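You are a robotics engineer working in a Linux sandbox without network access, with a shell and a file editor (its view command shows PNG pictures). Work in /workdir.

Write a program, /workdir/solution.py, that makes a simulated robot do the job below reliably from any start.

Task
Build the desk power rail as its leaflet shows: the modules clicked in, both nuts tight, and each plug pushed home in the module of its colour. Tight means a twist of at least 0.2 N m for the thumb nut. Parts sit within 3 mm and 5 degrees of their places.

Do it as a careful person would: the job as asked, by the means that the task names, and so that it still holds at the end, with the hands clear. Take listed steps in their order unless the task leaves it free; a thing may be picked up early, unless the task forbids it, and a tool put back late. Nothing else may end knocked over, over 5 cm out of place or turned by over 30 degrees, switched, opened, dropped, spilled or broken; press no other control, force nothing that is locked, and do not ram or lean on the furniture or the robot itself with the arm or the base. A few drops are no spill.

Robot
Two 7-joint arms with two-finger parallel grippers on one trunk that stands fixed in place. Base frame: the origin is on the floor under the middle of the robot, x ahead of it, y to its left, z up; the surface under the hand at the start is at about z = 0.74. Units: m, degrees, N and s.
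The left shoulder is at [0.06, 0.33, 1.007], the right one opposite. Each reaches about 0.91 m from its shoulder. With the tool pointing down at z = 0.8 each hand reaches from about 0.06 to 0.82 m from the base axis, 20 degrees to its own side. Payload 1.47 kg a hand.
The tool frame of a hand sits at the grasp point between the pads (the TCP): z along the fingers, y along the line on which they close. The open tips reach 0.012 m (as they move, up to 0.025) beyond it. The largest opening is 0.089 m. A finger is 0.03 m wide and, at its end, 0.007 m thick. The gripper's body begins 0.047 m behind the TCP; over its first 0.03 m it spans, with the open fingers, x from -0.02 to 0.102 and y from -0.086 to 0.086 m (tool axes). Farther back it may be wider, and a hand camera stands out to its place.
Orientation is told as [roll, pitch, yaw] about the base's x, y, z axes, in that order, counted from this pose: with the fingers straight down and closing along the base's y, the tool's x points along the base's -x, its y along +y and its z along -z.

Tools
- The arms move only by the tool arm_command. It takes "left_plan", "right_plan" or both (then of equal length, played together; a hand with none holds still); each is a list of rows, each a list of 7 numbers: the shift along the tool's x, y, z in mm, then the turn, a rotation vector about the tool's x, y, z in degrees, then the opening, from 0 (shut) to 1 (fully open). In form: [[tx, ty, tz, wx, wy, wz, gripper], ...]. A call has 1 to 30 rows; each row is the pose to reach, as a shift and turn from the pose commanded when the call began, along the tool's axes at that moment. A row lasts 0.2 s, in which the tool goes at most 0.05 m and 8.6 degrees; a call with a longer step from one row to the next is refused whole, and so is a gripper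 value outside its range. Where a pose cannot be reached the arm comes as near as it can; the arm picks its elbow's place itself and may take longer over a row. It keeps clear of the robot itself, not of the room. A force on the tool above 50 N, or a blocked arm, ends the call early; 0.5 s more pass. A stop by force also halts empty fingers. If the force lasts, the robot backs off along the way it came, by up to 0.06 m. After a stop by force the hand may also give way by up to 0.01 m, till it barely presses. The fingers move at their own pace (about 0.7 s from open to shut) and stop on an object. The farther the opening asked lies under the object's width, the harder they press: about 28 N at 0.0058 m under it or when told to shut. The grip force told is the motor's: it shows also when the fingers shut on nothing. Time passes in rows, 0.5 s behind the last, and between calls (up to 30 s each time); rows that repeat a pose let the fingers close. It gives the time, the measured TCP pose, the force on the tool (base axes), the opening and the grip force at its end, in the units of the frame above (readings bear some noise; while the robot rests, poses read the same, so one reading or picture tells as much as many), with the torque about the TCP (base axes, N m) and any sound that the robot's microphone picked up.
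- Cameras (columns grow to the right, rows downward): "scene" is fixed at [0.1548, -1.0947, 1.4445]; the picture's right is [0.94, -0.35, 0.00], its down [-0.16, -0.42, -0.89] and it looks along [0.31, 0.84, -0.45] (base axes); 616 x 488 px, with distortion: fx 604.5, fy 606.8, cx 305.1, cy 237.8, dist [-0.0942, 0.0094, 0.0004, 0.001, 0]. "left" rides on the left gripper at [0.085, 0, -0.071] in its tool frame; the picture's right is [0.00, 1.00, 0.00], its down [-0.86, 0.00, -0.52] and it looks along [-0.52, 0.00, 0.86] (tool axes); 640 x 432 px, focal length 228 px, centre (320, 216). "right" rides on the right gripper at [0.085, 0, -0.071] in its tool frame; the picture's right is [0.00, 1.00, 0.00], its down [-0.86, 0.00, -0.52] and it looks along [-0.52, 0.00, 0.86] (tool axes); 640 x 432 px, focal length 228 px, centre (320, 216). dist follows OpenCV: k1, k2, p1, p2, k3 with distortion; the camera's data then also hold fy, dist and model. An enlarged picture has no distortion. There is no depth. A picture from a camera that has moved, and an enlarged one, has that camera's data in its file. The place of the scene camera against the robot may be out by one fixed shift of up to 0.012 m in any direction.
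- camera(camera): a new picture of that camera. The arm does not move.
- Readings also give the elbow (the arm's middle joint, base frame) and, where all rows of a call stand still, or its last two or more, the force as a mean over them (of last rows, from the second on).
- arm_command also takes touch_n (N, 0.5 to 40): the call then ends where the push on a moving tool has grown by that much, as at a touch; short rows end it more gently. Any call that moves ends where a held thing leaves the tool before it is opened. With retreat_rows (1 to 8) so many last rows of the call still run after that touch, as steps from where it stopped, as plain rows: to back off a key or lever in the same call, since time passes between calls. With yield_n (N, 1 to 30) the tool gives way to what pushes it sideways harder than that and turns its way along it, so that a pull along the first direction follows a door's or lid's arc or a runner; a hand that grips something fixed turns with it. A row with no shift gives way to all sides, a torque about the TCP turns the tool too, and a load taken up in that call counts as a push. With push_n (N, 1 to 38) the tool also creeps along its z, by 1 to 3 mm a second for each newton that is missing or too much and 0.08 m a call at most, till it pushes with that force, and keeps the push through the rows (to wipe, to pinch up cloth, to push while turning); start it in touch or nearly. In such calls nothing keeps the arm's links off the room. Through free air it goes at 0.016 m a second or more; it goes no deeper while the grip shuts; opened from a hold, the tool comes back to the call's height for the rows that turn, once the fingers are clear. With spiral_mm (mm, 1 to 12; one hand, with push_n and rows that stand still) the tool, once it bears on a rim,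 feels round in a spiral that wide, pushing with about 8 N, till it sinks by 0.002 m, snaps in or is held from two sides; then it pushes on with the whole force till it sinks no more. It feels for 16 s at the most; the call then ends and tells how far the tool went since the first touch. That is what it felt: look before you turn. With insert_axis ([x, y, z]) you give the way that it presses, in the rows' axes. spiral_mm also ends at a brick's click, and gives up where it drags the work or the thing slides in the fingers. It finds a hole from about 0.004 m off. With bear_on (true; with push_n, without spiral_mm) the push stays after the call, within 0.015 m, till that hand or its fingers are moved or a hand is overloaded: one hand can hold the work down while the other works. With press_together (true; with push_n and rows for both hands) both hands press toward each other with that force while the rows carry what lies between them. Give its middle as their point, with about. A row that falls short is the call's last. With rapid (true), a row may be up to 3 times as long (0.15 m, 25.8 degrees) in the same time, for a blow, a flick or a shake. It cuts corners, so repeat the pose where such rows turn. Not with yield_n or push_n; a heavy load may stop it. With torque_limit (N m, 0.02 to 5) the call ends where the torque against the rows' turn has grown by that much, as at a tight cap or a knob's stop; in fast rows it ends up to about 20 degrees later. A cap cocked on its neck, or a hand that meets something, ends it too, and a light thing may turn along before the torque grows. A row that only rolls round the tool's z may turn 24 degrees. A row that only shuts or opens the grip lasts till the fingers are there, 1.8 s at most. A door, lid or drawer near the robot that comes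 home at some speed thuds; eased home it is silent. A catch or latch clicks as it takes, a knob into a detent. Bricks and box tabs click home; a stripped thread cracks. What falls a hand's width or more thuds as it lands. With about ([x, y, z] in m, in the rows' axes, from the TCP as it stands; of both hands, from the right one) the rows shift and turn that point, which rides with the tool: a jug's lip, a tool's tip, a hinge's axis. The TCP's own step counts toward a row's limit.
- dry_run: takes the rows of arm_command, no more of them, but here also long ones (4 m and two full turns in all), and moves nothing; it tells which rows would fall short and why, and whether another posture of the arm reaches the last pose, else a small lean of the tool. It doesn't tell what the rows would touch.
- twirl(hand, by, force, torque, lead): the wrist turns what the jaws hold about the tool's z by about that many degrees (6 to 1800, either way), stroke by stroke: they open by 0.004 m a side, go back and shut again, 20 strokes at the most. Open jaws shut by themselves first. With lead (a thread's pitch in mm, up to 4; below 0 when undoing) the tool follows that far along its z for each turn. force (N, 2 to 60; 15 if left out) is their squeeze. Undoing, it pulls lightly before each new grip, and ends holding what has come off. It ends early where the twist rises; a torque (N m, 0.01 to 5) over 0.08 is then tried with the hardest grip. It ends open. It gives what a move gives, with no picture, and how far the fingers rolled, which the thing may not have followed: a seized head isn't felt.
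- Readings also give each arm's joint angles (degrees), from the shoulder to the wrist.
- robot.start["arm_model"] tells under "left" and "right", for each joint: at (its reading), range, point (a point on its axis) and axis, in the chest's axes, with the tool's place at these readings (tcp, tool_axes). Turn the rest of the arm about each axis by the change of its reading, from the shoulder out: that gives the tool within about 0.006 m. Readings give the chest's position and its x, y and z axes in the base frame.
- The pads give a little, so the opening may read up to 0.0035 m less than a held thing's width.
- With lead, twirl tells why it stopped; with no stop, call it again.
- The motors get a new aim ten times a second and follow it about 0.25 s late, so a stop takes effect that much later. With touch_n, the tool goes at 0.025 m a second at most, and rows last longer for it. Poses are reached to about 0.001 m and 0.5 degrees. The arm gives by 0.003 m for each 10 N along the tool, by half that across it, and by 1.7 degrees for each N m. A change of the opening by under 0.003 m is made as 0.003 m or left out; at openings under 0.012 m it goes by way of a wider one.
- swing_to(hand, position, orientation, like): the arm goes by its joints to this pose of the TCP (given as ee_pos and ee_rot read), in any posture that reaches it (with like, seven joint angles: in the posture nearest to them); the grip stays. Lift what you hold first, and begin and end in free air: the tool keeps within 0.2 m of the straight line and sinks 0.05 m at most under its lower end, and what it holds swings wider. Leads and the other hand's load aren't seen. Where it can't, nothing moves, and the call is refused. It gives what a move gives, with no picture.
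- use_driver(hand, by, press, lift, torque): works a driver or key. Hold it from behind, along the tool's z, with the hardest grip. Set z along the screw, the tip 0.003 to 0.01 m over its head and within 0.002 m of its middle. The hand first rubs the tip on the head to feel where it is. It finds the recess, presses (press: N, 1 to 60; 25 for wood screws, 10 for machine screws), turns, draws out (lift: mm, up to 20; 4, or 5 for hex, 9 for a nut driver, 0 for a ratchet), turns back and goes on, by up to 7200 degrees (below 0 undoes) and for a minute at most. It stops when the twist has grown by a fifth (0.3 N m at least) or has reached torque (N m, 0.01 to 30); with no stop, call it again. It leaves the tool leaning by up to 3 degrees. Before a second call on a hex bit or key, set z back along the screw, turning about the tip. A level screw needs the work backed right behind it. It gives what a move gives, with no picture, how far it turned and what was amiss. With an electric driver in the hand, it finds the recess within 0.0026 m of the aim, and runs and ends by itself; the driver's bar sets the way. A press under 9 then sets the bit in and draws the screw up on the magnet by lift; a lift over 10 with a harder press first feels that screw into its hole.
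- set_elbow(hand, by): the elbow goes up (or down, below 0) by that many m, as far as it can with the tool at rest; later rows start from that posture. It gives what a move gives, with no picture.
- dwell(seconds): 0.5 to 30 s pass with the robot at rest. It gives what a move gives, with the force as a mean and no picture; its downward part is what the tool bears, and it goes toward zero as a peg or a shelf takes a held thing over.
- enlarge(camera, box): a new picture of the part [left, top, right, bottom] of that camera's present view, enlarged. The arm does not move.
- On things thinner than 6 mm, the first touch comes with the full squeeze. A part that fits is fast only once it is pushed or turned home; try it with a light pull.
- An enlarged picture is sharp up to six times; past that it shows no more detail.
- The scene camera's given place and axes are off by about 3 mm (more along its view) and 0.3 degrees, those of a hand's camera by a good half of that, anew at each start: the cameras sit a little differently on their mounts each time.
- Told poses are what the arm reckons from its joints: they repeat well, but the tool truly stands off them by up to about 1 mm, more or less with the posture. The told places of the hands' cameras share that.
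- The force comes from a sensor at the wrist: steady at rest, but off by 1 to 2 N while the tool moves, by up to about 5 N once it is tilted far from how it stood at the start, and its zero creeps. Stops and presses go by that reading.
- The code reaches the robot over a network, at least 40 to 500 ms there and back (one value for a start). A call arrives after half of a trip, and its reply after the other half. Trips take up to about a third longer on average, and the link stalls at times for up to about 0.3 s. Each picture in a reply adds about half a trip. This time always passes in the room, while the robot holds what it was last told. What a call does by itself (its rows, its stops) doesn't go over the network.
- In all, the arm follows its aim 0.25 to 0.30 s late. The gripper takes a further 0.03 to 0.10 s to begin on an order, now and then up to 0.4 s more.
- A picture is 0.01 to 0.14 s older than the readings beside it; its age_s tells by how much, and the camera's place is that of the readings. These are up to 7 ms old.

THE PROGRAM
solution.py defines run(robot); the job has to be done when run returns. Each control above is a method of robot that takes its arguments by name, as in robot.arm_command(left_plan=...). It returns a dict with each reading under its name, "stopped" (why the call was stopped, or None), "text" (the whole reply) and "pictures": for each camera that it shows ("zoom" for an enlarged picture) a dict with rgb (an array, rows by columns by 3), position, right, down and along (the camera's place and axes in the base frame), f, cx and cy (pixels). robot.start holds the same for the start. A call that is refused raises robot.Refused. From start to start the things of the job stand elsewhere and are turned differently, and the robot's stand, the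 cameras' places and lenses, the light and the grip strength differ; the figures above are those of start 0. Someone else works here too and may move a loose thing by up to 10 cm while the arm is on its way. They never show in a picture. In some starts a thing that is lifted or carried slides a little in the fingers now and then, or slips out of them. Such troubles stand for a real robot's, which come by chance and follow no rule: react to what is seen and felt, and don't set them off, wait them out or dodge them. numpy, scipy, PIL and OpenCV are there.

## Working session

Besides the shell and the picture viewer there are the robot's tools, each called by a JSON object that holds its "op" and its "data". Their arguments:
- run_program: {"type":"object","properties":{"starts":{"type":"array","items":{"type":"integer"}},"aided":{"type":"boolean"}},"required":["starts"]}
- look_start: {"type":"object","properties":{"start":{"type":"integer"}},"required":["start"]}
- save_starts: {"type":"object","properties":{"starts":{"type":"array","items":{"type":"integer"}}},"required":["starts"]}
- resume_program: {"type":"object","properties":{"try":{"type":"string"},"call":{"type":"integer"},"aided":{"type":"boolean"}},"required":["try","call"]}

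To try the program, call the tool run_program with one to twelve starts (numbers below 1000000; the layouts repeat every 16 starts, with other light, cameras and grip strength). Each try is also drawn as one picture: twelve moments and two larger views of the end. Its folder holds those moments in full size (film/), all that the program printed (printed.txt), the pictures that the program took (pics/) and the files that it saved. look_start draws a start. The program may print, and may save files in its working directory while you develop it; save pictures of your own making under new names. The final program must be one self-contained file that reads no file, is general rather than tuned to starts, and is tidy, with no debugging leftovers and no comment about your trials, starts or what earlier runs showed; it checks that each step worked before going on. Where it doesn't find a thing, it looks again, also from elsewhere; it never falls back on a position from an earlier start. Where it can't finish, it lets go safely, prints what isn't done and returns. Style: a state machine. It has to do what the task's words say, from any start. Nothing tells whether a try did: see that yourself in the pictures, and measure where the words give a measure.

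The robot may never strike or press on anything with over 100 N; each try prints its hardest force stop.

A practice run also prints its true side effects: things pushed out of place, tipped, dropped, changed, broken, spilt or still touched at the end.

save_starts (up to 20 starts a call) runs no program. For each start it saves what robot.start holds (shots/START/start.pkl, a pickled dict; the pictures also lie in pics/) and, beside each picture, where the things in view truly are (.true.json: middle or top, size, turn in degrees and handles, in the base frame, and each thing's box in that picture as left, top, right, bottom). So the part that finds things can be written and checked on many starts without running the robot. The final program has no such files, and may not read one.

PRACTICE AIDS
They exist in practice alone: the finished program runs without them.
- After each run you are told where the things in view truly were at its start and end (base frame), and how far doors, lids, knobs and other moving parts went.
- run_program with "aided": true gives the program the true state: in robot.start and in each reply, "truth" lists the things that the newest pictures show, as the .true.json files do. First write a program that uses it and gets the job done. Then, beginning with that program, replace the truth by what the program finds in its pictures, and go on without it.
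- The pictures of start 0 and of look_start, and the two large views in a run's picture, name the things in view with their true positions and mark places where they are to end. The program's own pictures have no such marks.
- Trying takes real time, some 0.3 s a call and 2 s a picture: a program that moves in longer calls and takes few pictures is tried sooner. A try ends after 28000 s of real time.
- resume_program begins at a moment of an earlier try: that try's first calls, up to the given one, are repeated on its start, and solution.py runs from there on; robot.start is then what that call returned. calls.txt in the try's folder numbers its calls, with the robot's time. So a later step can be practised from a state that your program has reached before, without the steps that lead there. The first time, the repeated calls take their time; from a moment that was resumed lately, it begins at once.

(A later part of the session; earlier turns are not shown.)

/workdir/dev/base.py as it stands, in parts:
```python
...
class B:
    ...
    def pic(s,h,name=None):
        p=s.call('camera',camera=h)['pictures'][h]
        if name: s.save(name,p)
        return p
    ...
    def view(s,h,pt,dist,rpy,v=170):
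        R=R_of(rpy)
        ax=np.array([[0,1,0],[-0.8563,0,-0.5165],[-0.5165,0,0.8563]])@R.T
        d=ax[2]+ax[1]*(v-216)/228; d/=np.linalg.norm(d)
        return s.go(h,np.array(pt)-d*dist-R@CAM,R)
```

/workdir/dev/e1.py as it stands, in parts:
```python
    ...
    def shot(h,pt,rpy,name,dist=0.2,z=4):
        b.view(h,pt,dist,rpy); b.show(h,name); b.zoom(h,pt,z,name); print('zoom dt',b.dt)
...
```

View /workdir/view/a.png

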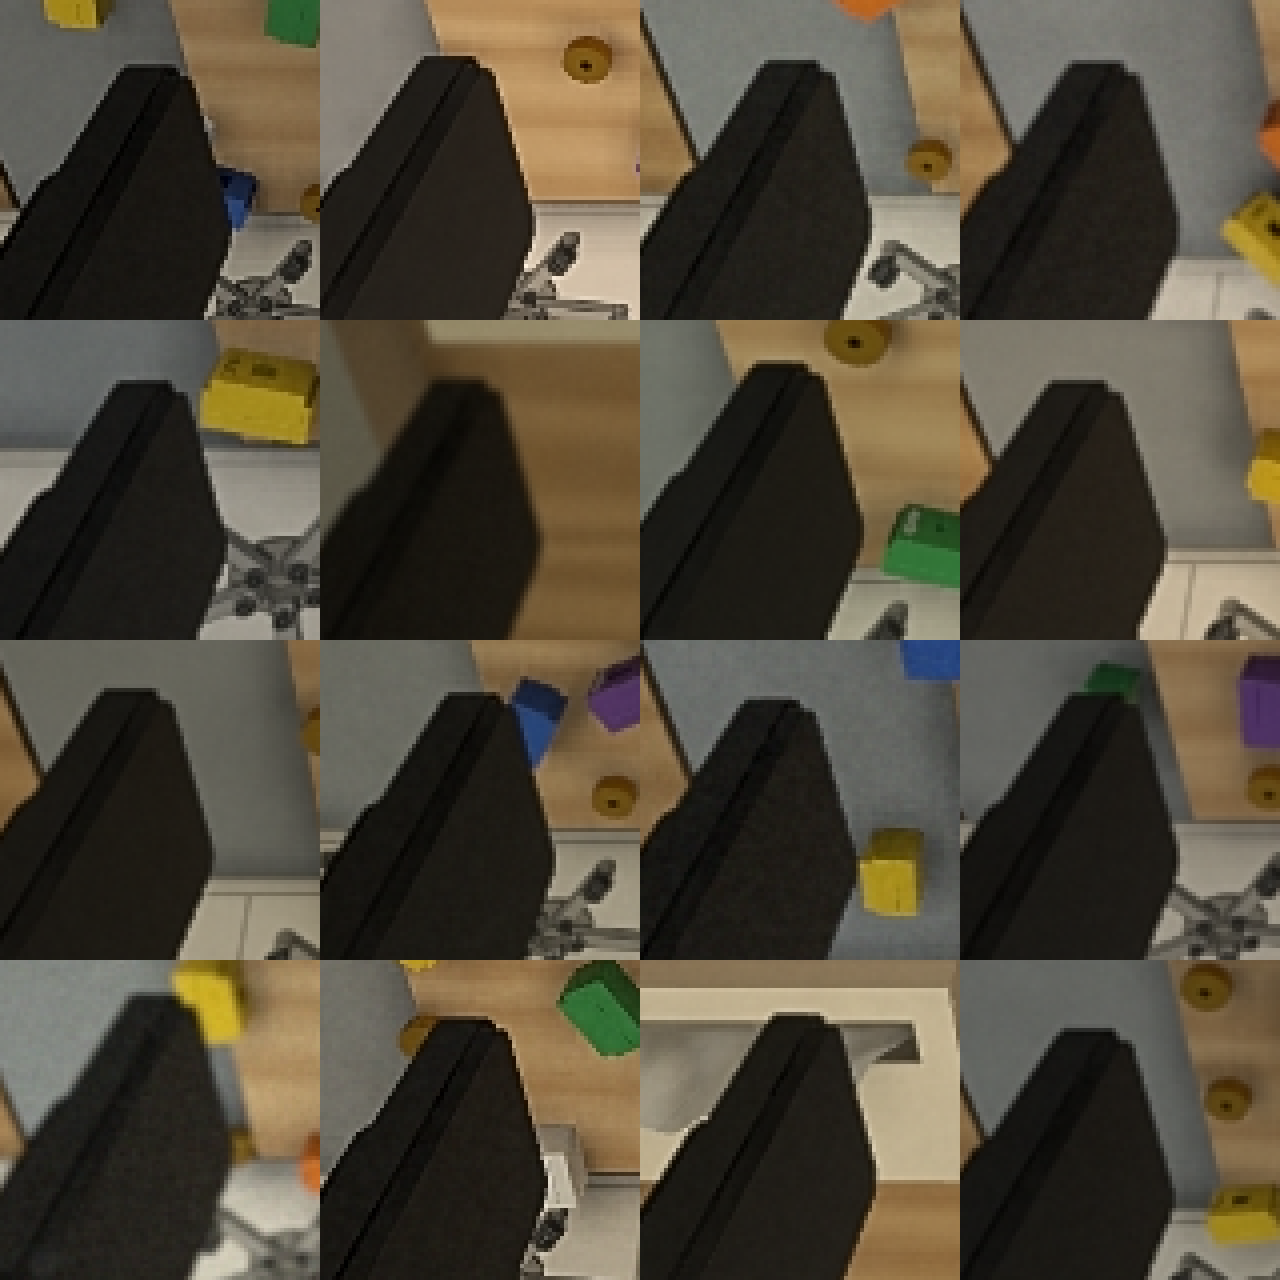

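```bash
mkdir -p /workdir/src; cd /workdir; cat > src/a_geom.py <<'E'
import itertools

import cv2
import numpy as np
from scipy.spatial.transform import Rotation

MM = 0.001
X, Y, Z = np.eye(3)
HANDS = ("left", "right")
FINGERS_DOWN = np.diag([-1.0, 1.0, -1.0])


# ---------------------------------------------------------------- geometry

def unit(v):
    v = np.asarray(v, float)
    return v / np.linalg.norm(v, axis=-1, keepdims=True)


def turn(axis, degrees):
    return Rotation.from_rotvec(unit(axis) * degrees, degrees=True).as_matrix()


def rotvec(R):
    """Rotation vector in degrees."""
    return Rotation.from_matrix(R).as_rotvec(degrees=True)


def angle(a, b):
    """Angle between two directions in degrees."""
    return np.degrees(np.arccos(np.clip(unit(a) @ unit(b), -1, 1)))


def align(a, b):
    """The least rotation that takes direction a to direction b."""
    axis = np.cross(a, b)
    if np.linalg.norm(axis) < 1e-9:
        return np.eye(3) if np.dot(a, b) > 0 else turn(np.cross(a, [0.6, 0.8, 0.01]), 180)
    return turn(axis, angle(a, b))


def pose(p=(0, 0, 0), R=np.eye(3)):
    T = np.eye(4)
    T[:3, :3], T[:3, 3] = R, p
    return T


def inverse(T):
    return pose(-T[:3, :3].T @ T[:3, 3], T[:3, :3].T)


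def apply(T, points):
    return np.asarray(points) @ T[:3, :3].T + T[:3, 3]


def shifted(T, by):
    return pose(T[:3, 3] + by, T[:3, :3])


def apart(A, B):
    """Distance and angle between two poses."""
    return (np.linalg.norm(A[:3, 3] - B[:3, 3]),
            np.linalg.norm(rotvec(A[:3, :3].T @ B[:3, :3])))


def heading(T):
    return np.degrees(np.arctan2(T[1, 0], T[0, 0]))


def hand_down(yaw, lean=0.0):
    """Fingers down, leaning by `lean` so that the camera's side rises."""
    return turn(Z, yaw) @ FINGERS_DOWN @ turn(Y, lean)
E
cat > src/b_kin.py <<'E'


# -------------------------------------------------------------- kinematics

class Kinematics:
    """One arm's chain, solved for many poses at once (angles in radians)."""

    def __init__(self, model, chest):
        self.q0 = np.radians(model["at"])
        self.low, self.high = np.radians(model["range"]).T
        self.axes = unit(np.array(model["axis"]) @ chest[:3, :3].T)
        self.points = apply(chest, model["point"])
        self.tool = chest @ pose(model["tcp"], np.array(model["tool_axes"]).T)
        self.shoulder = self.points[0]

    def forward(self, q):
        """Tool rotations and places, and each joint's axis and point."""
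        n = len(q)
        R, t = np.tile(np.eye(3), (n, 1, 1)), np.zeros((n, 3))
        axes, points = np.empty((n, 7, 3)), np.empty((n, 7, 3))
        for j, (a, p) in enumerate(zip(self.axes, self.points)):
            axes[:, j], points[:, j] = R @ a, R @ p + t
            K = np.cross(np.eye(3), a)
            d = (q[:, j] - self.q0[j])[:, None, None]
            R = R @ (np.eye(3) + np.sin(d) * K + (1 - np.cos(d)) * (K @ K))
            t = points[:, j] - R @ p
        return R @ self.tool[:3, :3], R @ self.tool[:3, 3] + t, axes, points

    def converge(self, targets, q, rounds, settle=0.3):
        """Damped least squares that draws the elbow upward; gives joints and misses."""
        q = q.copy()
        for _ in range(rounds + 1):
            R, t, axes, points = self.forward(q)
            spin = Rotation.from_matrix(targets[:, :3, :3] @ R.transpose(0, 2, 1)).as_rotvec()
            miss = np.hstack([targets[:, :3, 3] - t, 0.2 * spin])
            J = np.concatenate([np.cross(axes, t[:, None] - points), 0.2 * axes], axis=2)
            size = np.linalg.norm(miss, axis=1)
            damping = (1e-5 + 0.05 * size ** 2)[:, None, None] * np.eye(6)
            pull = np.zeros_like(q)
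            pull[:, 2] = -settle * q[:, 2]
            rest = miss - np.einsum("njk,nj->nk", J, pull)
            step = pull + (J @ np.linalg.solve(J.transpose(0, 2, 1) @ J + damping, rest[..., None]))[..., 0]
            step *= np.minimum(1, 0.5 / (np.abs(step).max(axis=1, keepdims=True) + 1e-9))
            q[:, :6] = np.clip(q + step, self.low, self.high)[:, :6]
            q[:, 6] += step[:, 6]
        return q, size

    def slack(self, q):
        """Least room left to a joint's end or to the stretched arm, in degrees."""
        ends = np.degrees(np.minimum(q - self.low, self.high - q)).min(axis=1)
        points = self.forward(q)[3]
        span = np.linalg.norm(points[:, 4] - self.shoulder, axis=1)
        return np.minimum(ends, (0.648 - span) / MM)

    def solve(self, targets):
        """An elbow-up posture for each target and its slack (negative: out of reach)."""
        targets = np.asarray(targets)
        wrist = targets[:, :3, 3] - 0.25 * targets[:, :3, 2] - self.shoulder
        q = np.tile(np.radians([0.0, 10, 0, 80, 0, 70, 0]), (len(targets), 1))
        q[:, 0] = np.arctan2(wrist[:, 1], wrist[:, 0]) * self.axes[0][2]
        q[:, :] = self.seed(q)
        R = self.forward(q)[0]
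        twist = Rotation.from_matrix(R.transpose(0, 2, 1) @ targets[:, :3, :3]).as_quat()
        q[:, 6] += 2 * np.arctan2(twist[:, 2], twist[:, 3]) * np.sign(self.axes[6] @ self.tool[:3, 2])
        q, miss = self.converge(targets, q, 25)
        q[:, 6] = (q[:, 6] + np.pi) % (2 * np.pi) - np.pi
        return q, np.where(miss < 1 * MM, self.slack(q), -1.0)

    def seed(self, q):
        return q
E
cat > dev/t2.py <<'E'
import pickle,time
for f in ['a_geom','b_kin']: exec(open(f'src/{f}.py').read())
np.set_printoptions(precision=3,suppress=True,linewidth=200)
d=pickle.load(open('shots/0/start.pkl','rb'))
for h in HANDS:
    K=Kinematics(d['arm_model'][h],pose(d['chest position'],np.array(d['chest axes']).T))
    for q in ([0,0,0,0,0,0,0],[0,0,0,90,0,90,0],[0,30,0,90,0,60,0],[20,0,0,90,0,90,0],[0,0,0,120,0,90,0]):
        R,t,a,p=K.forward(np.radians([q])); print(h,q,t[0],R[0][:,2],R[0][:,0],'wrist',p[0,4],'elbow',p[0,3], np.linalg.norm(p[0,4]-K.shoulder))
    q=np.zeros((181,7)); q[:,3]=np.radians(np.arange(181)); sp=np.linalg.norm(K.forward(q)[3][:,4]-K.shoulder,axis=1); print(sp.argmax(),sp.max(),sp[::15])
E
python3 dev/t2.py
```

```text
left [0, 0, 0, 0, 0, 0, 0] [-0.041  0.33   1.889] [0. 0. 1.] [-1. -0.  0.] wrist [0.035 0.33  1.643] elbow [0.112 0.33  1.3  ] 0.6359820577197854
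left [0, 0, 0, 90, 0, 90, 0] [0.531 0.33  1.131] [-0.  0. -1.] [ 1. -0. -0.] wrist [0.455 0.33  1.378] elbow [0.112 0.33  1.3  ] 0.5415581839642148
left [0, 30, 0, 90, 0, 60, 0] [0.663 0.33  0.884] [-0.  0. -1.] [ 1. -0. -0.] wrist [0.587 0.33  1.13 ] elbow [0.252 0.33  1.235] 0.541558183964215
left [20, 0, 0, 90, 0, 90, 0] [0.502 0.169 1.131] [-0.  0. -1.] [ 0.94  -0.342 -0.   ] wrist [0.431 0.195 1.378] elbow [0.109 0.312 1.3  ] 0.5415581839642148
left [0, 0, 0, 120, 0, 90, 0] [0.39  0.33  0.944] [-0.5    0.    -0.866] [ 0.866 -0.    -0.5  ] wrist [0.448 0.33  1.196] elbow [0.112 0.33  1.3  ] 0.4313937968524985
23 0.6488155418841212 [0.636 0.647 0.648 0.637 0.615 0.583 0.542 0.491 0.431 0.365 0.293 0.217 0.139]
right [0, 0, 0, 0, 0, 0, 0] [-0.041 -0.33   1.889] [0. 0. 1.] [-1. -0.  0.] wrist [ 0.035 -0.33   1.643] elbow [ 0.112 -0.33   1.3  ] 0.6359858886101571
right [0, 0, 0, 90, 0, 90, 0] [ 0.531 -0.33   1.131] [-0.  0. -1.] [ 1. -0. -0.] wrist [ 0.455 -0.33   1.378] elbow [ 0.112 -0.33   1.3  ] 0.5415917593892339
right [0, 30, 0, 90, 0, 60, 0] [ 0.663 -0.33   0.884] [-0.  0. -1.] [ 1. -0. -0.] wrist [ 0.587 -0.33   1.13 ] elbow [ 0.252 -0.33   1.235] 0.5415917593892337
right [20, 0, 0, 90, 0, 90, 0] [ 0.502 -0.169  1.131] [-0.  0. -1.] [ 0.94   0.342 -0.   ] wrist [ 0.431 -0.195  1.378] elbow [ 0.109 -0.312  1.3  ] 0.5415917593892339
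right [0, 0, 0, 120, 0, 90, 0] [ 0.39  -0.33   0.944] [-0.5    0.    -0.866] [ 0.866 -0.    -0.5  ] wrist [ 0.448 -0.33   1.196] elbow [ 0.112 -0.33   1.3  ] 0.4314384418410917
23 0.6488263690343857 [0.636 0.647 0.648 0.637 0.615 0.583 0.542 0.491 0.431 0.365 0.293 0.217 0.139]
```

```bash
cd /workdir; python3 - <<'E'
s=open('src/b_kin.py').read()
s=s.replace("        q[:, :] = self.seed(q)\n","").replace("\n    def seed(self, q):\n        return q\n","")
open('src/b_kin.py','w').write(s)
E
cat > src/c_arm.py <<'E'


# ---------------------------------------------------------- arms and cameras

FULL_GAP = 88.8 * MM
ROW_SHIFT, ROW_TURN = 40 * MM, 8.0
NOMINAL_MOUNT = pose([0.085, 0, -0.071], np.array([Y, -unit([0.8563, 0, 0.5165]), unit([-0.5165, 0, 0.8563])]).T)


class Setback(Exception):
    """A step did not work out; the state machine looks again and retries."""


class Picture:
    """A pinhole picture with the pose of its camera and of the hand that took it."""

    def __init__(self, shot, camera, tool, gap):
        self.rgb = shot["rgb"]
        self.f, self.centre = shot["f"], np.array([shot["cx"], shot["cy"]])
        self.camera, self.tool, self.gap = camera, tool, gap
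        self.size = np.array(self.rgb.shape[1::-1])

    @property
    def eye(self):
        return self.camera[:3, 3]

    def project(self, points):
        local = (np.asarray(points) - self.eye) @ self.camera[:3, :3]
        return self.centre + self.f * local[..., :2] / np.maximum(local[..., 2:], 1e-3) - 0.5

    def rays(self, pixels):
        flat = (np.asarray(pixels) + 0.5 - self.centre) / self.f
        return np.concatenate([flat, np.ones_like(flat[..., :1])], axis=-1) @ self.camera[:3, :3].T

    def at_height(self, pixels, z):
        rays = self.rays(pixels)
        return self.eye + rays * (z - self.eye[2]) / rays[..., 2:]


class Link:
    """The robot's calls, keeping the newest readings."""

    def __init__(self, robot):
        self.robot, self.readings = robot, robot.start

    def __call__(self, name, **arguments):
        reply = getattr(self.robot, name)(**arguments)
        if "left_ee_pos" in reply:
            self.readings = reply
        return reply


class Arm:
    """One arm with its gripper and camera."""

    def __init__(self, link, side):
        self.link, self.side = link, side
        self.sign = 1 if side == "left" else -1
        start = link.readings
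        chest = pose(start["chest position"], np.array(start["chest axes"]).T)
        self.chain = Kinematics(start["arm_model"][side], chest)
        self.aim, self.opening = self.tool, FULL_GAP
        self.mount, self.told_mounts = NOMINAL_MOUNT, []

    def read(self, name):
        return self.link.readings[f"{self.side}_{name}"]

    @property
    def tool(self):
        R = Rotation.from_euler("xyz", self.read("ee_rot"), degrees=True).as_matrix()
        return pose(self.read("ee_pos"), R @ FINGERS_DOWN)

    @property
    def joints(self):
        return np.radians(self.read("joint angles"))

    @property
    def gap(self):
        return self.read("finger_gap")

    @property
    def force(self):
        return np.array(self.read("contact_force"))

    def play(self, poses, **options):
        """Run through the poses, a row each; gives the last reply."""
        while True:
            local = [inverse(self.aim) @ T for T in poses[:30]]
            wide = [i for i, T in enumerate(local) if i and np.linalg.norm(rotvec(T[:3, :3])) > 165]
            local = local[:wide[0]] if wide else local
            rows = [[*map(float, T[:3, 3] / MM), *map(float, rotvec(T[:3, :3])), float(self.opening / FULL_GAP)]
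                    for T in local]
            reply = self.link("arm_command", **{f"{self.side}_plan": rows}, **options)
            short = "out of reach" in reply["text"]
            self.aim = self.tool if reply["stopped"] or short or "push_n" in options else poses[len(rows) - 1]
            poses = poses[len(rows):]
            if reply["stopped"] or short or not poses:
                return reply

    def path(self, goal, start=None, step=ROW_SHIFT, wind=0):
        """Rows on a straight line that start and end gently; `wind` adds whole turns."""
        start = self.aim if start is None else start
        tilts = [align(-Z, T[:3, 2]) for T in (start, goal)]
        yaw = rotvec(tilts[1].T @ goal[:3, :3] @ start[:3, :3].T @ tilts[0])[2] + 360 * wind
        leans = [rotvec(t) for t in tilts]
        shift = goal[:3, 3] - start[:3, 3]
        length = max(np.linalg.norm(shift) / step,
                     (abs(yaw) + np.linalg.norm(leans[1] - leans[0])) / ROW_TURN, 1e-6)
        ease = min(1.0, 3 * MM / step)
        marks = [0.0]
        while marks[-1] < length - 1e-9:
            left = length - marks[-1]
            marks.append(marks[-1] + (left if left < 1.7 * ease and len(marks) > 1 else
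                                      min(1.0, ease + 1.5 * marks[-1], max(ease, 0.55 * left), left)))
        poses = []
        for s in 1 - np.array(marks[-2::-1]) / length:
            lean = Rotation.from_rotvec(leans[0] + s * (leans[1] - leans[0]), degrees=True).as_matrix()
            poses.append(pose(start[:3, 3] + s * shift, lean @ turn(Z, s * yaw) @ tilts[0].T @ start[:3, :3]))
        return poses

    def line(self, goal, step=ROW_SHIFT, **options):
        return self.play(self.path(goal, step=step), **options)

    def set_opening(self, gap):
        self.opening = float(np.clip(gap, 0, FULL_GAP))
        return self.play([self.aim])

    def follows(self, poses):
        """The least slack of the joints along these poses, from the present posture."""
        q, least = self.joints[None], []
        for T in poses[::-3][::-1]:
            q, miss = self.chain.converge(T[None], q, 4, settle=0.02)
            least.append(self.chain.slack(q)[0] if miss[0] < 2 * MM else -90.0)
        return min(least[len(least) // 4:])

    def swing(self, goal):
        q, _ = self.chain.solve([goal])
        euler = Rotation.from_matrix(goal[:3, :3] @ FINGERS_DOWN).as_euler("xyz", degrees=True)
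        reply = self.link("swing_to", hand=self.side, position=goal[:3, 3].tolist(),
                          orientation=euler.tolist(), like=np.degrees(q[0]).tolist())
        self.aim = self.tool if reply["stopped"] else goal
        return reply

    def wrap(self, shot):
        axes = np.array([shot["right"], shot["down"], shot["along"]]).T
        told = pose(shot["position"], Rotation.from_matrix(axes).as_matrix())
        self.told_mounts.append(inverse(self.tool) @ told)
        mounts = np.array(self.told_mounts)
        mean = pose(mounts[:, :3, 3].mean(axis=0), Rotation.from_matrix(mounts[:, :3, :3]).mean().as_matrix())
        tool = told @ inverse(mean)
        return Picture(shot, tool @ self.mount, tool, self.gap)

    def picture(self, pixel=(320, 216), zoom=1.0):
        """A picture, enlarged round a pixel of the full view."""
        if zoom <= 1:
            return self.wrap(self.link("camera", camera=self.side)["pictures"][self.side])
        half = np.array([320, 216]) / zoom
        middle = np.clip(pixel, half, np.array([640, 432]) - half)
        box = [*map(float, middle - half), *map(float, middle + half)]
        return self.wrap(self.link("enlarge", camera=self.side, box=box)["pictures"]["zoom"])

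    def close_up(self, point, span):
        """A picture that shows about `span` metres from top to bottom round the point."""
        local = apply(inverse(self.tool @ self.mount), point)
        zoom = np.clip(432 * local[2] / (228 * span), 1.0, 6.0)
        return self.picture(np.array([320, 216]) + 228 * local[:2] / local[2], zoom)
E
cat > dev/dbg.py <<'E'


import pickle, time
_n=[0]
def keep(name, pic, extra=None):
    d=dict(f=pic.f,cx=pic.centre[0],cy=pic.centre[1],camera=pic.camera,tool=pic.tool,gap=pic.gap,extra=extra,
           png=cv2.imencode('.png',pic.rgb[:,:,::-1])[1].tobytes())
    pickle.dump(d,open(name+'.pkl','wb'))
def notes(reply):
    return [l for l in reply['text'].split('\n') if not l.startswith(('left_','right_','time','chest')) and 'joints allow' not in l]
def show(arm, tag='', reply=None):
    r=arm.link.readings
    print(tag,'t',r['time'],arm.read('ee_pos'),arm.read('ee_rot'),'F',arm.read('contact_force'),'M',arm.read('moment'),'gap',arm.gap,arm.read('gripper_force'),'q',[round(x) for x in arm.read('joint angles')],r['stopped'],notes(r))
E
cat > dev/e3.py <<'E'
def camera_pose(arm, eye, R):
    return pose(np.array(eye)-R@arm.mount[:3,3], R)
def goto(arm,T):
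    best=max(((arm.follows(p),-len(p),i,p) for i,p in enumerate([arm.path(T,wind=w) for w in (0,-1,1)])),key=lambda x:(min(x[0],8),x[1]))
    r=arm.play(best[3])
    if r['stopped'] or notes(r) or apart(arm.tool,T)[0]>0.002: show(arm,'GOTO %.1f %s'%(best[0],T[:3,3]))
def run(robot):
    link=Link(robot); arms={h:Arm(link,h) for h in HANDS}
    truth={}
    def note(r):
        for t in r.get('truth',[]): truth[(t['name'],tuple(t['centre']))]=t
    note(robot.start)
    old=link.__class__.__call__
    def call(self,name,**k):
        r=old(self,name,**k); note(r); return r
    link.__class__.__call__=call
    for h,a in arms.items():
        a.swing(pose([0.36,a.sign*0.42,1.0],hand_down(180))); show(a,'park')
    for h,a in arms.items():
        goto(a,pose([0.33,a.sign*0.33,0.88],hand_down(180,-10)))
        for g in (1,0.45,0.0,1):
            a.set_opening(g*FULL_GAP); show(a,'open %.2f'%g)
            if g<1: keep(f'fing_{h}_{g}',a.picture((320,300),2.5))
        keep(f'fing_{h}_a',a.picture((210,300),4)); keep(f'fing_{h}_b',a.picture((430,300),4)); keep(f'fing_{h}_full',a.picture())
    for h,a in arms.items():
        for i,y in enumerate((0.42,0.25,0.08)):
            goto(a,camera_pose(a,[0.60,a.sign*y,1.14],hand_down(-90*a.sign,-15)))
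            keep(f'survey_{h}_{i}',a.picture((320,150),1.75))
        if h=='left':
            fy=[t for (n,c),t in truth.items() if n=='red charger'][0]['centre']
            goto(a,camera_pose(a,[0.66,fy[1]-0.3,1.14],hand_down(180,-45)))
            keep('leaflet',a.close_up([fy[0]+0.16,fy[1]-0.3,0.84],0.3))
        for k,((n,c),t) in enumerate(sorted(truth.items(),key=lambda x:x[0][1][1]*a.sign)):
            if n=='rail fascia' or (c[1]>0)!=(h=='left'): continue
            for j,dy in enumerate((-0.08,0.08)):
                eye=np.array([min(c[0],0.74),c[1]+dy*a.sign,0.97])
                goto(a,camera_pose(a,eye,hand_down(180,-15)))
                keep(f'part_{h}{k}_{j}',a.close_up(c,0.085),t)
        fy=[t for (n,c),t in truth.items() if n=='red charger'][0]['centre']
        for j,(yaw,lean,dx,dy) in enumerate([(180,-15,0,0.05),(-90*a.sign,0,0.0,0.11)]):
            c=np.array([fy[0]-0.17,fy[1]-0.3+a.sign*0.16,0.77])
            goto(a,camera_pose(a,c+[dx,dy*(a.sign if j==0 else -a.sign),0.2],hand_down(yaw,lean)))
            keep(f'rail_{h}_{j}',a.close_up(c,0.12))
        goto(a,pose([0.36,a.sign*0.42,1.0],hand_down(180)))
    pickle.dump(list(truth.values()),open('truth.pkl','wb'))
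E
cat > dev/t3.py <<'E'
import pickle,time
for f in ['a_geom','b_kin','c_arm']: exec(open(f'src/{f}.py').read())
np.set_printoptions(precision=3,suppress=True,linewidth=200)
class Rb: start=pickle.load(open('shots/0/start.pkl','rb'))
link=Link(Rb); a=Arm(link,'right')
for yaw,lean in [(180,15),(180,-15),(90,0),(-90,15),(0,0)]:
    T=pose([0.6,-0.2,0.85],hand_down(yaw,lean)); t=time.time(); q,s=a.chain.solve([T]); C=T@a.mount
    print(yaw,lean,np.degrees(q),s,'eye',C[:3,3],'look',C[:3,2],'toolz',T[:3,2],time.time()-t)
T=pose([0.6,-0.2,0.85],hand_down(170,-15))
for w in (0,1,-1):
    t=time.time();p=a.path(T,wind=w); print(w,len(p),a.follows(p),time.time()-t, apart(p[-1],T))
p=[a.aim]+a.path(T); print([np.round(apart(p[i],p[i+1]),4).tolist() for i in range(len(p)-1)])
for d in (0.0005,0.002,0.004,0.008,0.03):
  p=[a.aim]+a.path(shifted(a.aim,[d,0,0])); print([round(apart(p[i],p[i+1])[0]*1000,2) for i in range(len(p)-1)])
E
python3 dev/t3.py
```

```text
180 15 [[ 14.266  16.55   -0.088 121.516  -7.826  27.588  20.667]] [59.484] eye [ 0.664 -0.2    0.941] look [-0.277  0.    -0.961] toolz [ 0.259 -0.    -0.966] 0.009877681732177734
180 -15 [[12.236 34.895  0.012 86.059  3.267 73.741 10.925]] [83.105] eye [ 0.7   -0.2    0.897] look [-0.721  0.    -0.693] toolz [-0.259  0.    -0.966] 0.008993864059448242
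90 0 [[ 13.521  23.65    0.    105.773  -0.005  50.574 103.523]] [71.477] eye [ 0.6   -0.285  0.921] look [ 0.     0.516 -0.856] toolz [ 0.  0. -1.] 0.008983850479125977
-90 15 [[  8.689  22.623   0.12  108.602  19.996  48.199 -94.532]] [72.398] eye [ 0.6   -0.136  0.941] look [ 0.    -0.277 -0.961] toolz [-0.     0.259 -0.966] 0.009395122528076172
0 0 [[  13.525   23.657    0.     105.762   -0.006   50.578 -166.473]] [8.527] eye [ 0.515 -0.2    0.921] look [ 0.516  0.    -0.856] toolz [ 0.  0. -1.] 0.008975744247436523
0 29 -171.1520038301431 0.019300460815429688 (np.float64(0.0), np.float64(3.911514752221617e-13))
1 74 -523.9896421330775 0.04759788513183594 (np.float64(0.0), np.float64(3.9190261398307756e-13))
-1 31 56.2824841727336 0.021652698516845703 (np.float64(0.0), np.float64(3.9196214987323306e-13))
[[0.0008, 0.3887], [0.0011, 0.5538], [0.0023, 1.1519], [0.0052, 2.5598], [0.0115, 5.6884], [0.0149, 7.3835], [0.0149, 7.3835], [0.0149, 7.3835], [0.0149, 7.3835], [0.0149, 7.3835], [0.0149, 7.3835], [0.0149, 7.3835], [0.0149, 7.3835], [0.0149, 7.3835], [0.0149, 7.3835], [0.0149, 7.3835], [0.0149, 7.3835], [0.0149, 7.3835], [0.0149, 7.3835], [0.0149, 7.3835], [0.0149, 7.3835], [0.0149, 7.3835], [0.0149, 7.3835], [0.0149, 7.3835], [0.0149, 7.3835], [0.0149, 7.3835], [0.007, 3.461], [0.0028, 1.3844], [0.0011, 0.5538]]
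[np.float64(0.5)]
[np.float64(2.0)]
[np.float64(1.0), np.float64(3.0)]
[np.float64(5.0), np.float64(3.0)]
[np.float64(3.95), np.float64(4.83), np.float64(10.72), np.float64(7.5), np.float64(3.0)]
```

```bash
cd /workdir; python3 - <<'E'
s=open('src/c_arm.py').read()
old=s[s.index("        length = max(np.linalg.norm(shift) / step,"):s.index("        marks = [0.0]")]
new='''        way, sweep = np.linalg.norm(shift) + 1e-9, abs(yaw) + np.linalg.norm(leans[1] - leans[0]) + 1e-9
        length = max(way / step, sweep / ROW_TURN, 1e-6)
        ease = min(1.0, length * min(3 * MM / way, 1.5 / sweep))
'''
s=s.replace(old,new)
open('src/c_arm.py','w').write(s)
s=open('dev/e3.py').read()
s=s.replace("hand_down(180,-15)","hand_down(180,15)").replace("hand_down(-90*a.sign,-15)","hand_down(-90*a.sign,15)").replace("(180,-15,0,0.05)","(180,15,0,0.05)").replace("hand_down(180,-45)","hand_down(0,-20)").replace("[0.66,fy[1]-0.3,1.14]","[0.6,fy[1]-0.3,1.14]").replace("hand_down(180,-10)","hand_down(180,20)").replace("[0.33,a.sign*0.33,0.88]","[0.36,a.sign*0.33,0.86]")
open('dev/e3.py','w').write(s)
E
cat src/a_geom.py src/b_kin.py src/c_arm.py dev/dbg.py dev/e3.py > solution.py
```

```text
(no output)
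```

{"op": "run_program", "data": {"starts": [0], "aided": true}}

```text
start 0: the program ran to its end; ended at 165 s after 106 calls; force stops 0; side effects: none; picture: runs/006_start0/film.png
truly, at the start (base frame, m): end block middle [0.526, -0.182, 0.769], turned 132.0 degrees; end block middle [0.743, -0.161, 0.769], turned 17.0 degrees; rail fascia middle [0.625, 0.065, 0.763], turned -90.0 degrees; switch module middle [0.688, 0.444, 0.774], turned 78.0 degrees; white socket module middle [0.605, 0.445, 0.772], turned 3.0 degrees; white socket module middle [0.705, 0.105, 0.772], turned -58.0 degrees; red socket module middle [0.462, 0.286, 0.772], turned -161.0 degrees; blank module middle [0.693, -0.339, 0.763], turned -90.0 degrees; usb module middle [0.43, -0.219, 0.759], turned -172.0 degrees; phone module middle [0.596, -0.378, 0.751], turned -3.0 degrees; network module middle [0.746, -0.322, 0.769], turned -105.0 degrees; audio module middle [0.592, -0.247, 0.769], turned 88.0 degrees; video module middle [0.522, -0.285, 0.769], turned 66.0 degrees; thumb nut middle [0.681, -0.211, 0.765], turned 28.0 degrees; thumb nut middle [0.755, -0.257, 0.765], turned 51.0 degrees; red charger middle [0.71, 0.365, 0.787], turned -90.0 degrees
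truly, at the end (base frame, m): end block middle [0.526, -0.182, 0.769], turned 132.0 degrees; end block middle [0.743, -0.161, 0.769], turned 17.0 degrees; rail fascia middle [0.625, 0.065, 0.763], turned -90.0 degrees; white socket module middle [0.705, 0.105, 0.772], turned -58.0 degrees; red socket module middle [0.462, 0.286, 0.772], turned -161.0 degrees; blank module middle [0.693, -0.339, 0.763], turned -90.0 degrees; usb module middle [0.43, -0.219, 0.759], turned -172.0 degrees; phone module middle [0.596, -0.378, 0.751], turned -3.0 degrees; network module middle [0.746, -0.322, 0.769], turned -105.0 degrees; audio module middle [0.592, -0.247, 0.769], turned 88.0 degrees; video module middle [0.522, -0.285, 0.769], turned 66.0 degrees; thumb nut middle [0.681, -0.211, 0.765], turned 28.0 degrees; thumb nut middle [0.755, -0.257, 0.765], turned 51.0 degrees; red charger middle [0.71, 0.365, 0.787], turned -90.0 degrees; orange usb stick middle [0.71, 0.305, 0.786], turned -90.0 degrees; blue network tester middle [0.71, 0.25, 0.786], turned -90.0 degrees
park t 3.2 [0.36, 0.4201, 1.0] [-0.1, -0.2, -179.9] F [0.3, -0.1, 0.1] M [0.01, 0.04, 0.01] gap 0.0888 0.0 q [-16, -32, 0, 141, 0, 72, -16] None []
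park t 6.5 [0.3599, -0.42, 0.9991] [0.0, 0.2, 179.8] F [0.0, 0.1, 0.2] M [-0.01, 0.0, 0.0] gap 0.0888 0.0 q [-16, -32, 0, 141, 0, 71, -16] None []
open 1.00 t 10.1 [0.3597, 0.3298, 0.8603] [0.2, 20.0, -179.7] F [-0.2, 0.2, 0.3] M [-0.02, -0.02, -0.01] gap 0.0888 0.0 q [-5, -39, 8, 177, 12, 23, -7] None []
open 0.45 t 11.4 [0.3597, 0.3298, 0.8602] [0.2, 20.0, -179.7] F [-0.2, 0.4, 0.2] M [-0.05, -0.03, -0.02] gap 0.04 0.0 q [-5, -39, 8, 177, 12, 23, -7] None []
open 0.00 t 12.9 [0.3597, 0.3298, 0.8602] [0.2, 20.0, -179.7] F [-0.2, 0.3, 0.2] M [-0.04, -0.02, -0.01] gap 0.0 22.7 q [-5, -39, 8, 177, 12, 23, -7] None []
open 1.00 t 14.7 [0.3597, 0.3298, 0.8602] [0.2, 20.0, -179.7] F [-0.1, 0.3, 0.3] M [-0.05, 0.0, -0.02] gap 0.0888 0.1 q [-5, -39, 8, 177, 12, 23, -7] None []
open 1.00 t 18.9 [0.3603, -0.3304, 0.8601] [0.1, 19.8, 180.0] F [-0.2, -0.1, 0.3] M [0.01, 0.01, 0.01] gap 0.0888 0.1 q [-5, -39, 8, 176, 11, 23, -7] None []
open 0.45 t 20.2 [0.3603, -0.3304, 0.8601] [0.1, 19.8, 180.0] F [-0.2, -0.2, 0.2] M [0.03, 0.0, 0.02] gap 0.04 0.0 q [-5, -39, 8, 176, 11, 23, -7] None []
open 0.00 t 21.7 [0.3603, -0.3304, 0.8601] [0.1, 19.8, 180.0] F [-0.1, -0.1, 0.3] M [0.02, 0.02, 0.01] gap 0.0 22.4 q [-5, -39, 8, 176, 11, 23, -7] None []
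open 1.00 t 23.4 [0.3603, -0.3304, 0.8601] [0.1, 19.8, 180.0] F [-0.1, -0.1, 0.3] M [0.02, 0.02, 0.01] gap 0.0888 0.0 q [-5, -39, 8, 176, 11, 23, -7] None []
GOTO -90.0 [0.6        0.01627246 1.04941965] t 35.9 [0.5987, 0.0178, 1.0479] [0.2, 14.7, -89.8] F [-0.2, -0.2, -0.4] M [0.02, -0.03, 0.0] gap 0.0888 0.1 q [42, 56, -32, 21, 13, 113, 116] None []
GOTO -21.6 [0.7041573  0.065      1.10235354] t 37.1 [0.5986, 0.0179, 1.0489] [0.2, 14.7, -90.0] F [0.0, 0.2, -0.1] M [-0.03, -0.01, 0.02] gap 0.0888 0.0 q [42, 56, -32, 21, 13, 112, 116] None ['left hand out of reach, approached as far as the arm can: row 1 (row 1: the arm is stretched; short by 0.003 m and 1.0 degrees)']
GOTO -90.0 [ 0.6        -0.01627246  1.04941965] t 91.7 [0.5985, -0.0182, 1.0486] [-0.3, 14.6, 90.1] F [0.1, -0.1, 0.3] M [0.01, 0.0, 0.01] gap 0.0888 0.0 q [44, 59, -52, 19, 31, 115, 112] None []
```

```bash
cd /workdir; cat > dev/lib.py <<'E'
import pickle,time,glob,sys,os
for f in sorted(glob.glob('/workdir/src/[a-f]_*.py')): exec(compile(open(f).read(),f,'exec'))
np.set_printoptions(precision=4,suppress=True,linewidth=200)
def load(fn):
    d=pickle.load(open(fn if fn.endswith('.pkl') else fn+'.pkl','rb'))
    if 'png' in d: d['rgb']=cv2.imdecode(np.frombuffer(d['png'],np.uint8),1)[:,:,::-1].copy()
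    if 'camera' not in d:
        d['camera']=pose(d['position'],Rotation.from_matrix(np.array([d['right'],d['down'],d['along']]).T).as_matrix()); d['tool']=d['camera']@inverse(NOMINAL_MOUNT); d['gap']=FULL_GAP
    p=Picture(d,d['camera'],d['tool'],d['gap']); p.extra=d.get('extra'); p.name=fn
    return p
def sheet(out,ims,cols=3,scale=1.0,gain=1.0,labels=None):
    o=[]
    for i,im in enumerate(ims):
        im=np.clip(im[:,:,::-1]*gain,0,255).astype('uint8')
        if scale!=1: im=cv2.resize(im,None,fx=scale,fy=scale,interpolation=cv2.INTER_AREA if scale<1 else cv2.INTER_CUBIC)
        im=np.ascontiguousarray(im)
        if labels: cv2.putText(im,str(labels[i]),(4,14),0,0.45,(0,255,255),1)
        o.append(im)
    H=max(i.shape[0] for i in o);W=max(i.shape[1] for i in o)
    o=[cv2.copyMakeBorder(i,0,H-i.shape[0],0,W-i.shape[1],0) for i in o]
    while len(o)%cols: o.append(np.zeros_like(o[0]))
    cv2.imwrite('/workdir/view/'+out+'.png',np.vstack([np.hstack(o[i:i+cols]) for i in range(0,len(o),cols)]))
E
python3 - <<'E'
exec(open('/workdir/dev/lib.py').read())
d='runs/006_start0/'
fs=sorted(glob.glob(d+'survey*.pkl'))+sorted(glob.glob(d+'fing_right*.pkl'))+[d+'rail_left_0.pkl']
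sheet('a',[load(f).rgb for f in fs],3,labels=[os.path.basename(f) for f in fs])
E
du -sh runs/006_start0; df -h /workdir
```

```text
39M	runs/006_start0
Filesystem      Size  Used Avail Use% Mounted on
/dev/vda        252G  1.6G   80G   2% /
```

View /workdir/view/a.png

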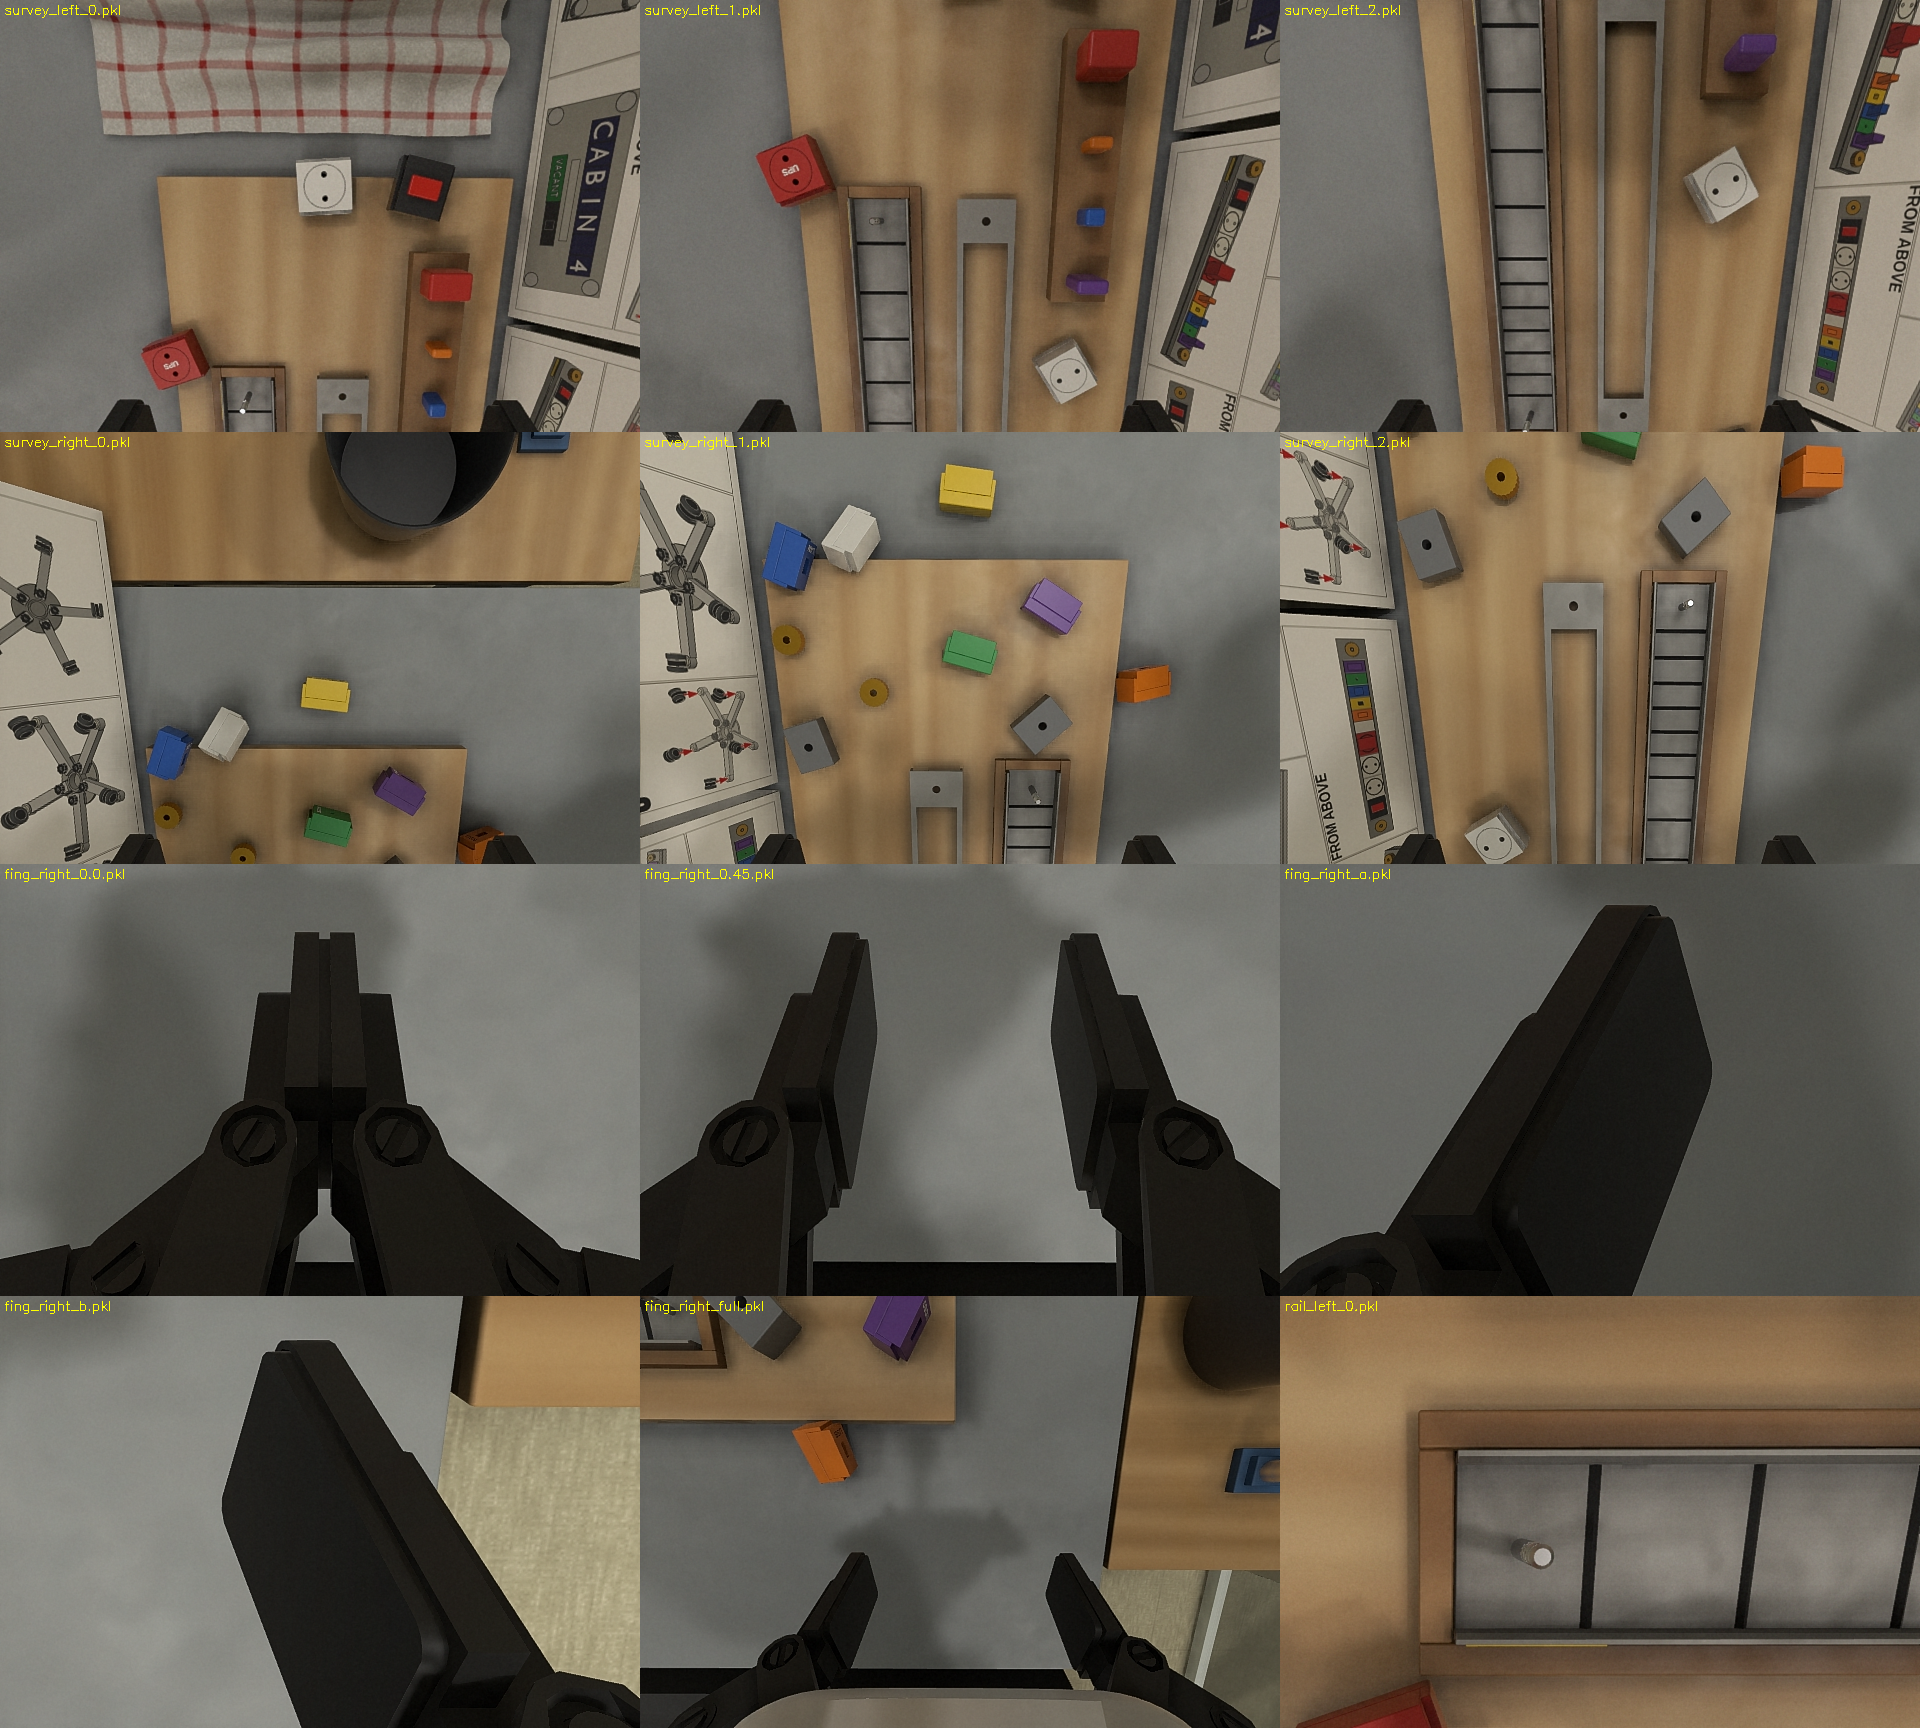

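```bash
cd /workdir; python3 - <<'E'
s=open('dev/e3.py').read()
s=s.replace("[0.60,a.sign*y,1.14]","[0.59,a.sign*y,1.10]").replace("(0.42,0.25,0.08)","(0.46,0.28,0.10)").replace("a.picture((320,150),1.75)","a.picture((320,135),1.6)").replace("[0.6,fy[1]-0.3,1.14]","[0.55,fy[1]-0.2,1.06]")
s=s.replace("pose([0.36,a.sign*0.33,0.86],hand_down(180,20))","pose([0.34,a.sign*0.12,0.86],hand_down(180,10))")
s=s.replace("""        keep(f'fing_{h}_a',a.picture((210,300),4)); keep(f'fing_{h}_b',a.picture((430,300),4)); keep(f'fing_{h}_full',a.picture())
""","""        keep(f'fing_{h}_a',a.picture((210,300),4)); keep(f'fing_{h}_b',a.picture((430,300),4)); keep(f'fing_{h}_full',a.picture())
        if h=='right':
            goto(a,camera_pose(a,[0.58,-0.2,1.1],hand_down(180,15))); keep('overview',a.picture())
        goto(a,pose([0.36,a.sign*0.42,1.0],hand_down(180)))
""").replace("for g in (1,0.45,0.0,1):","for g in (0.45,0.0,1):")
s=s.replace("if n=='rail fascia' or","if n in ('rail fascia','red charger','orange usb stick','blue network tester') or 'purple' in n or")
open('dev/e3.py','w').write(s)
E
cat src/a_geom.py src/b_kin.py src/c_arm.py dev/dbg.py dev/e3.py > solution.py
```

```text
(no output)
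```

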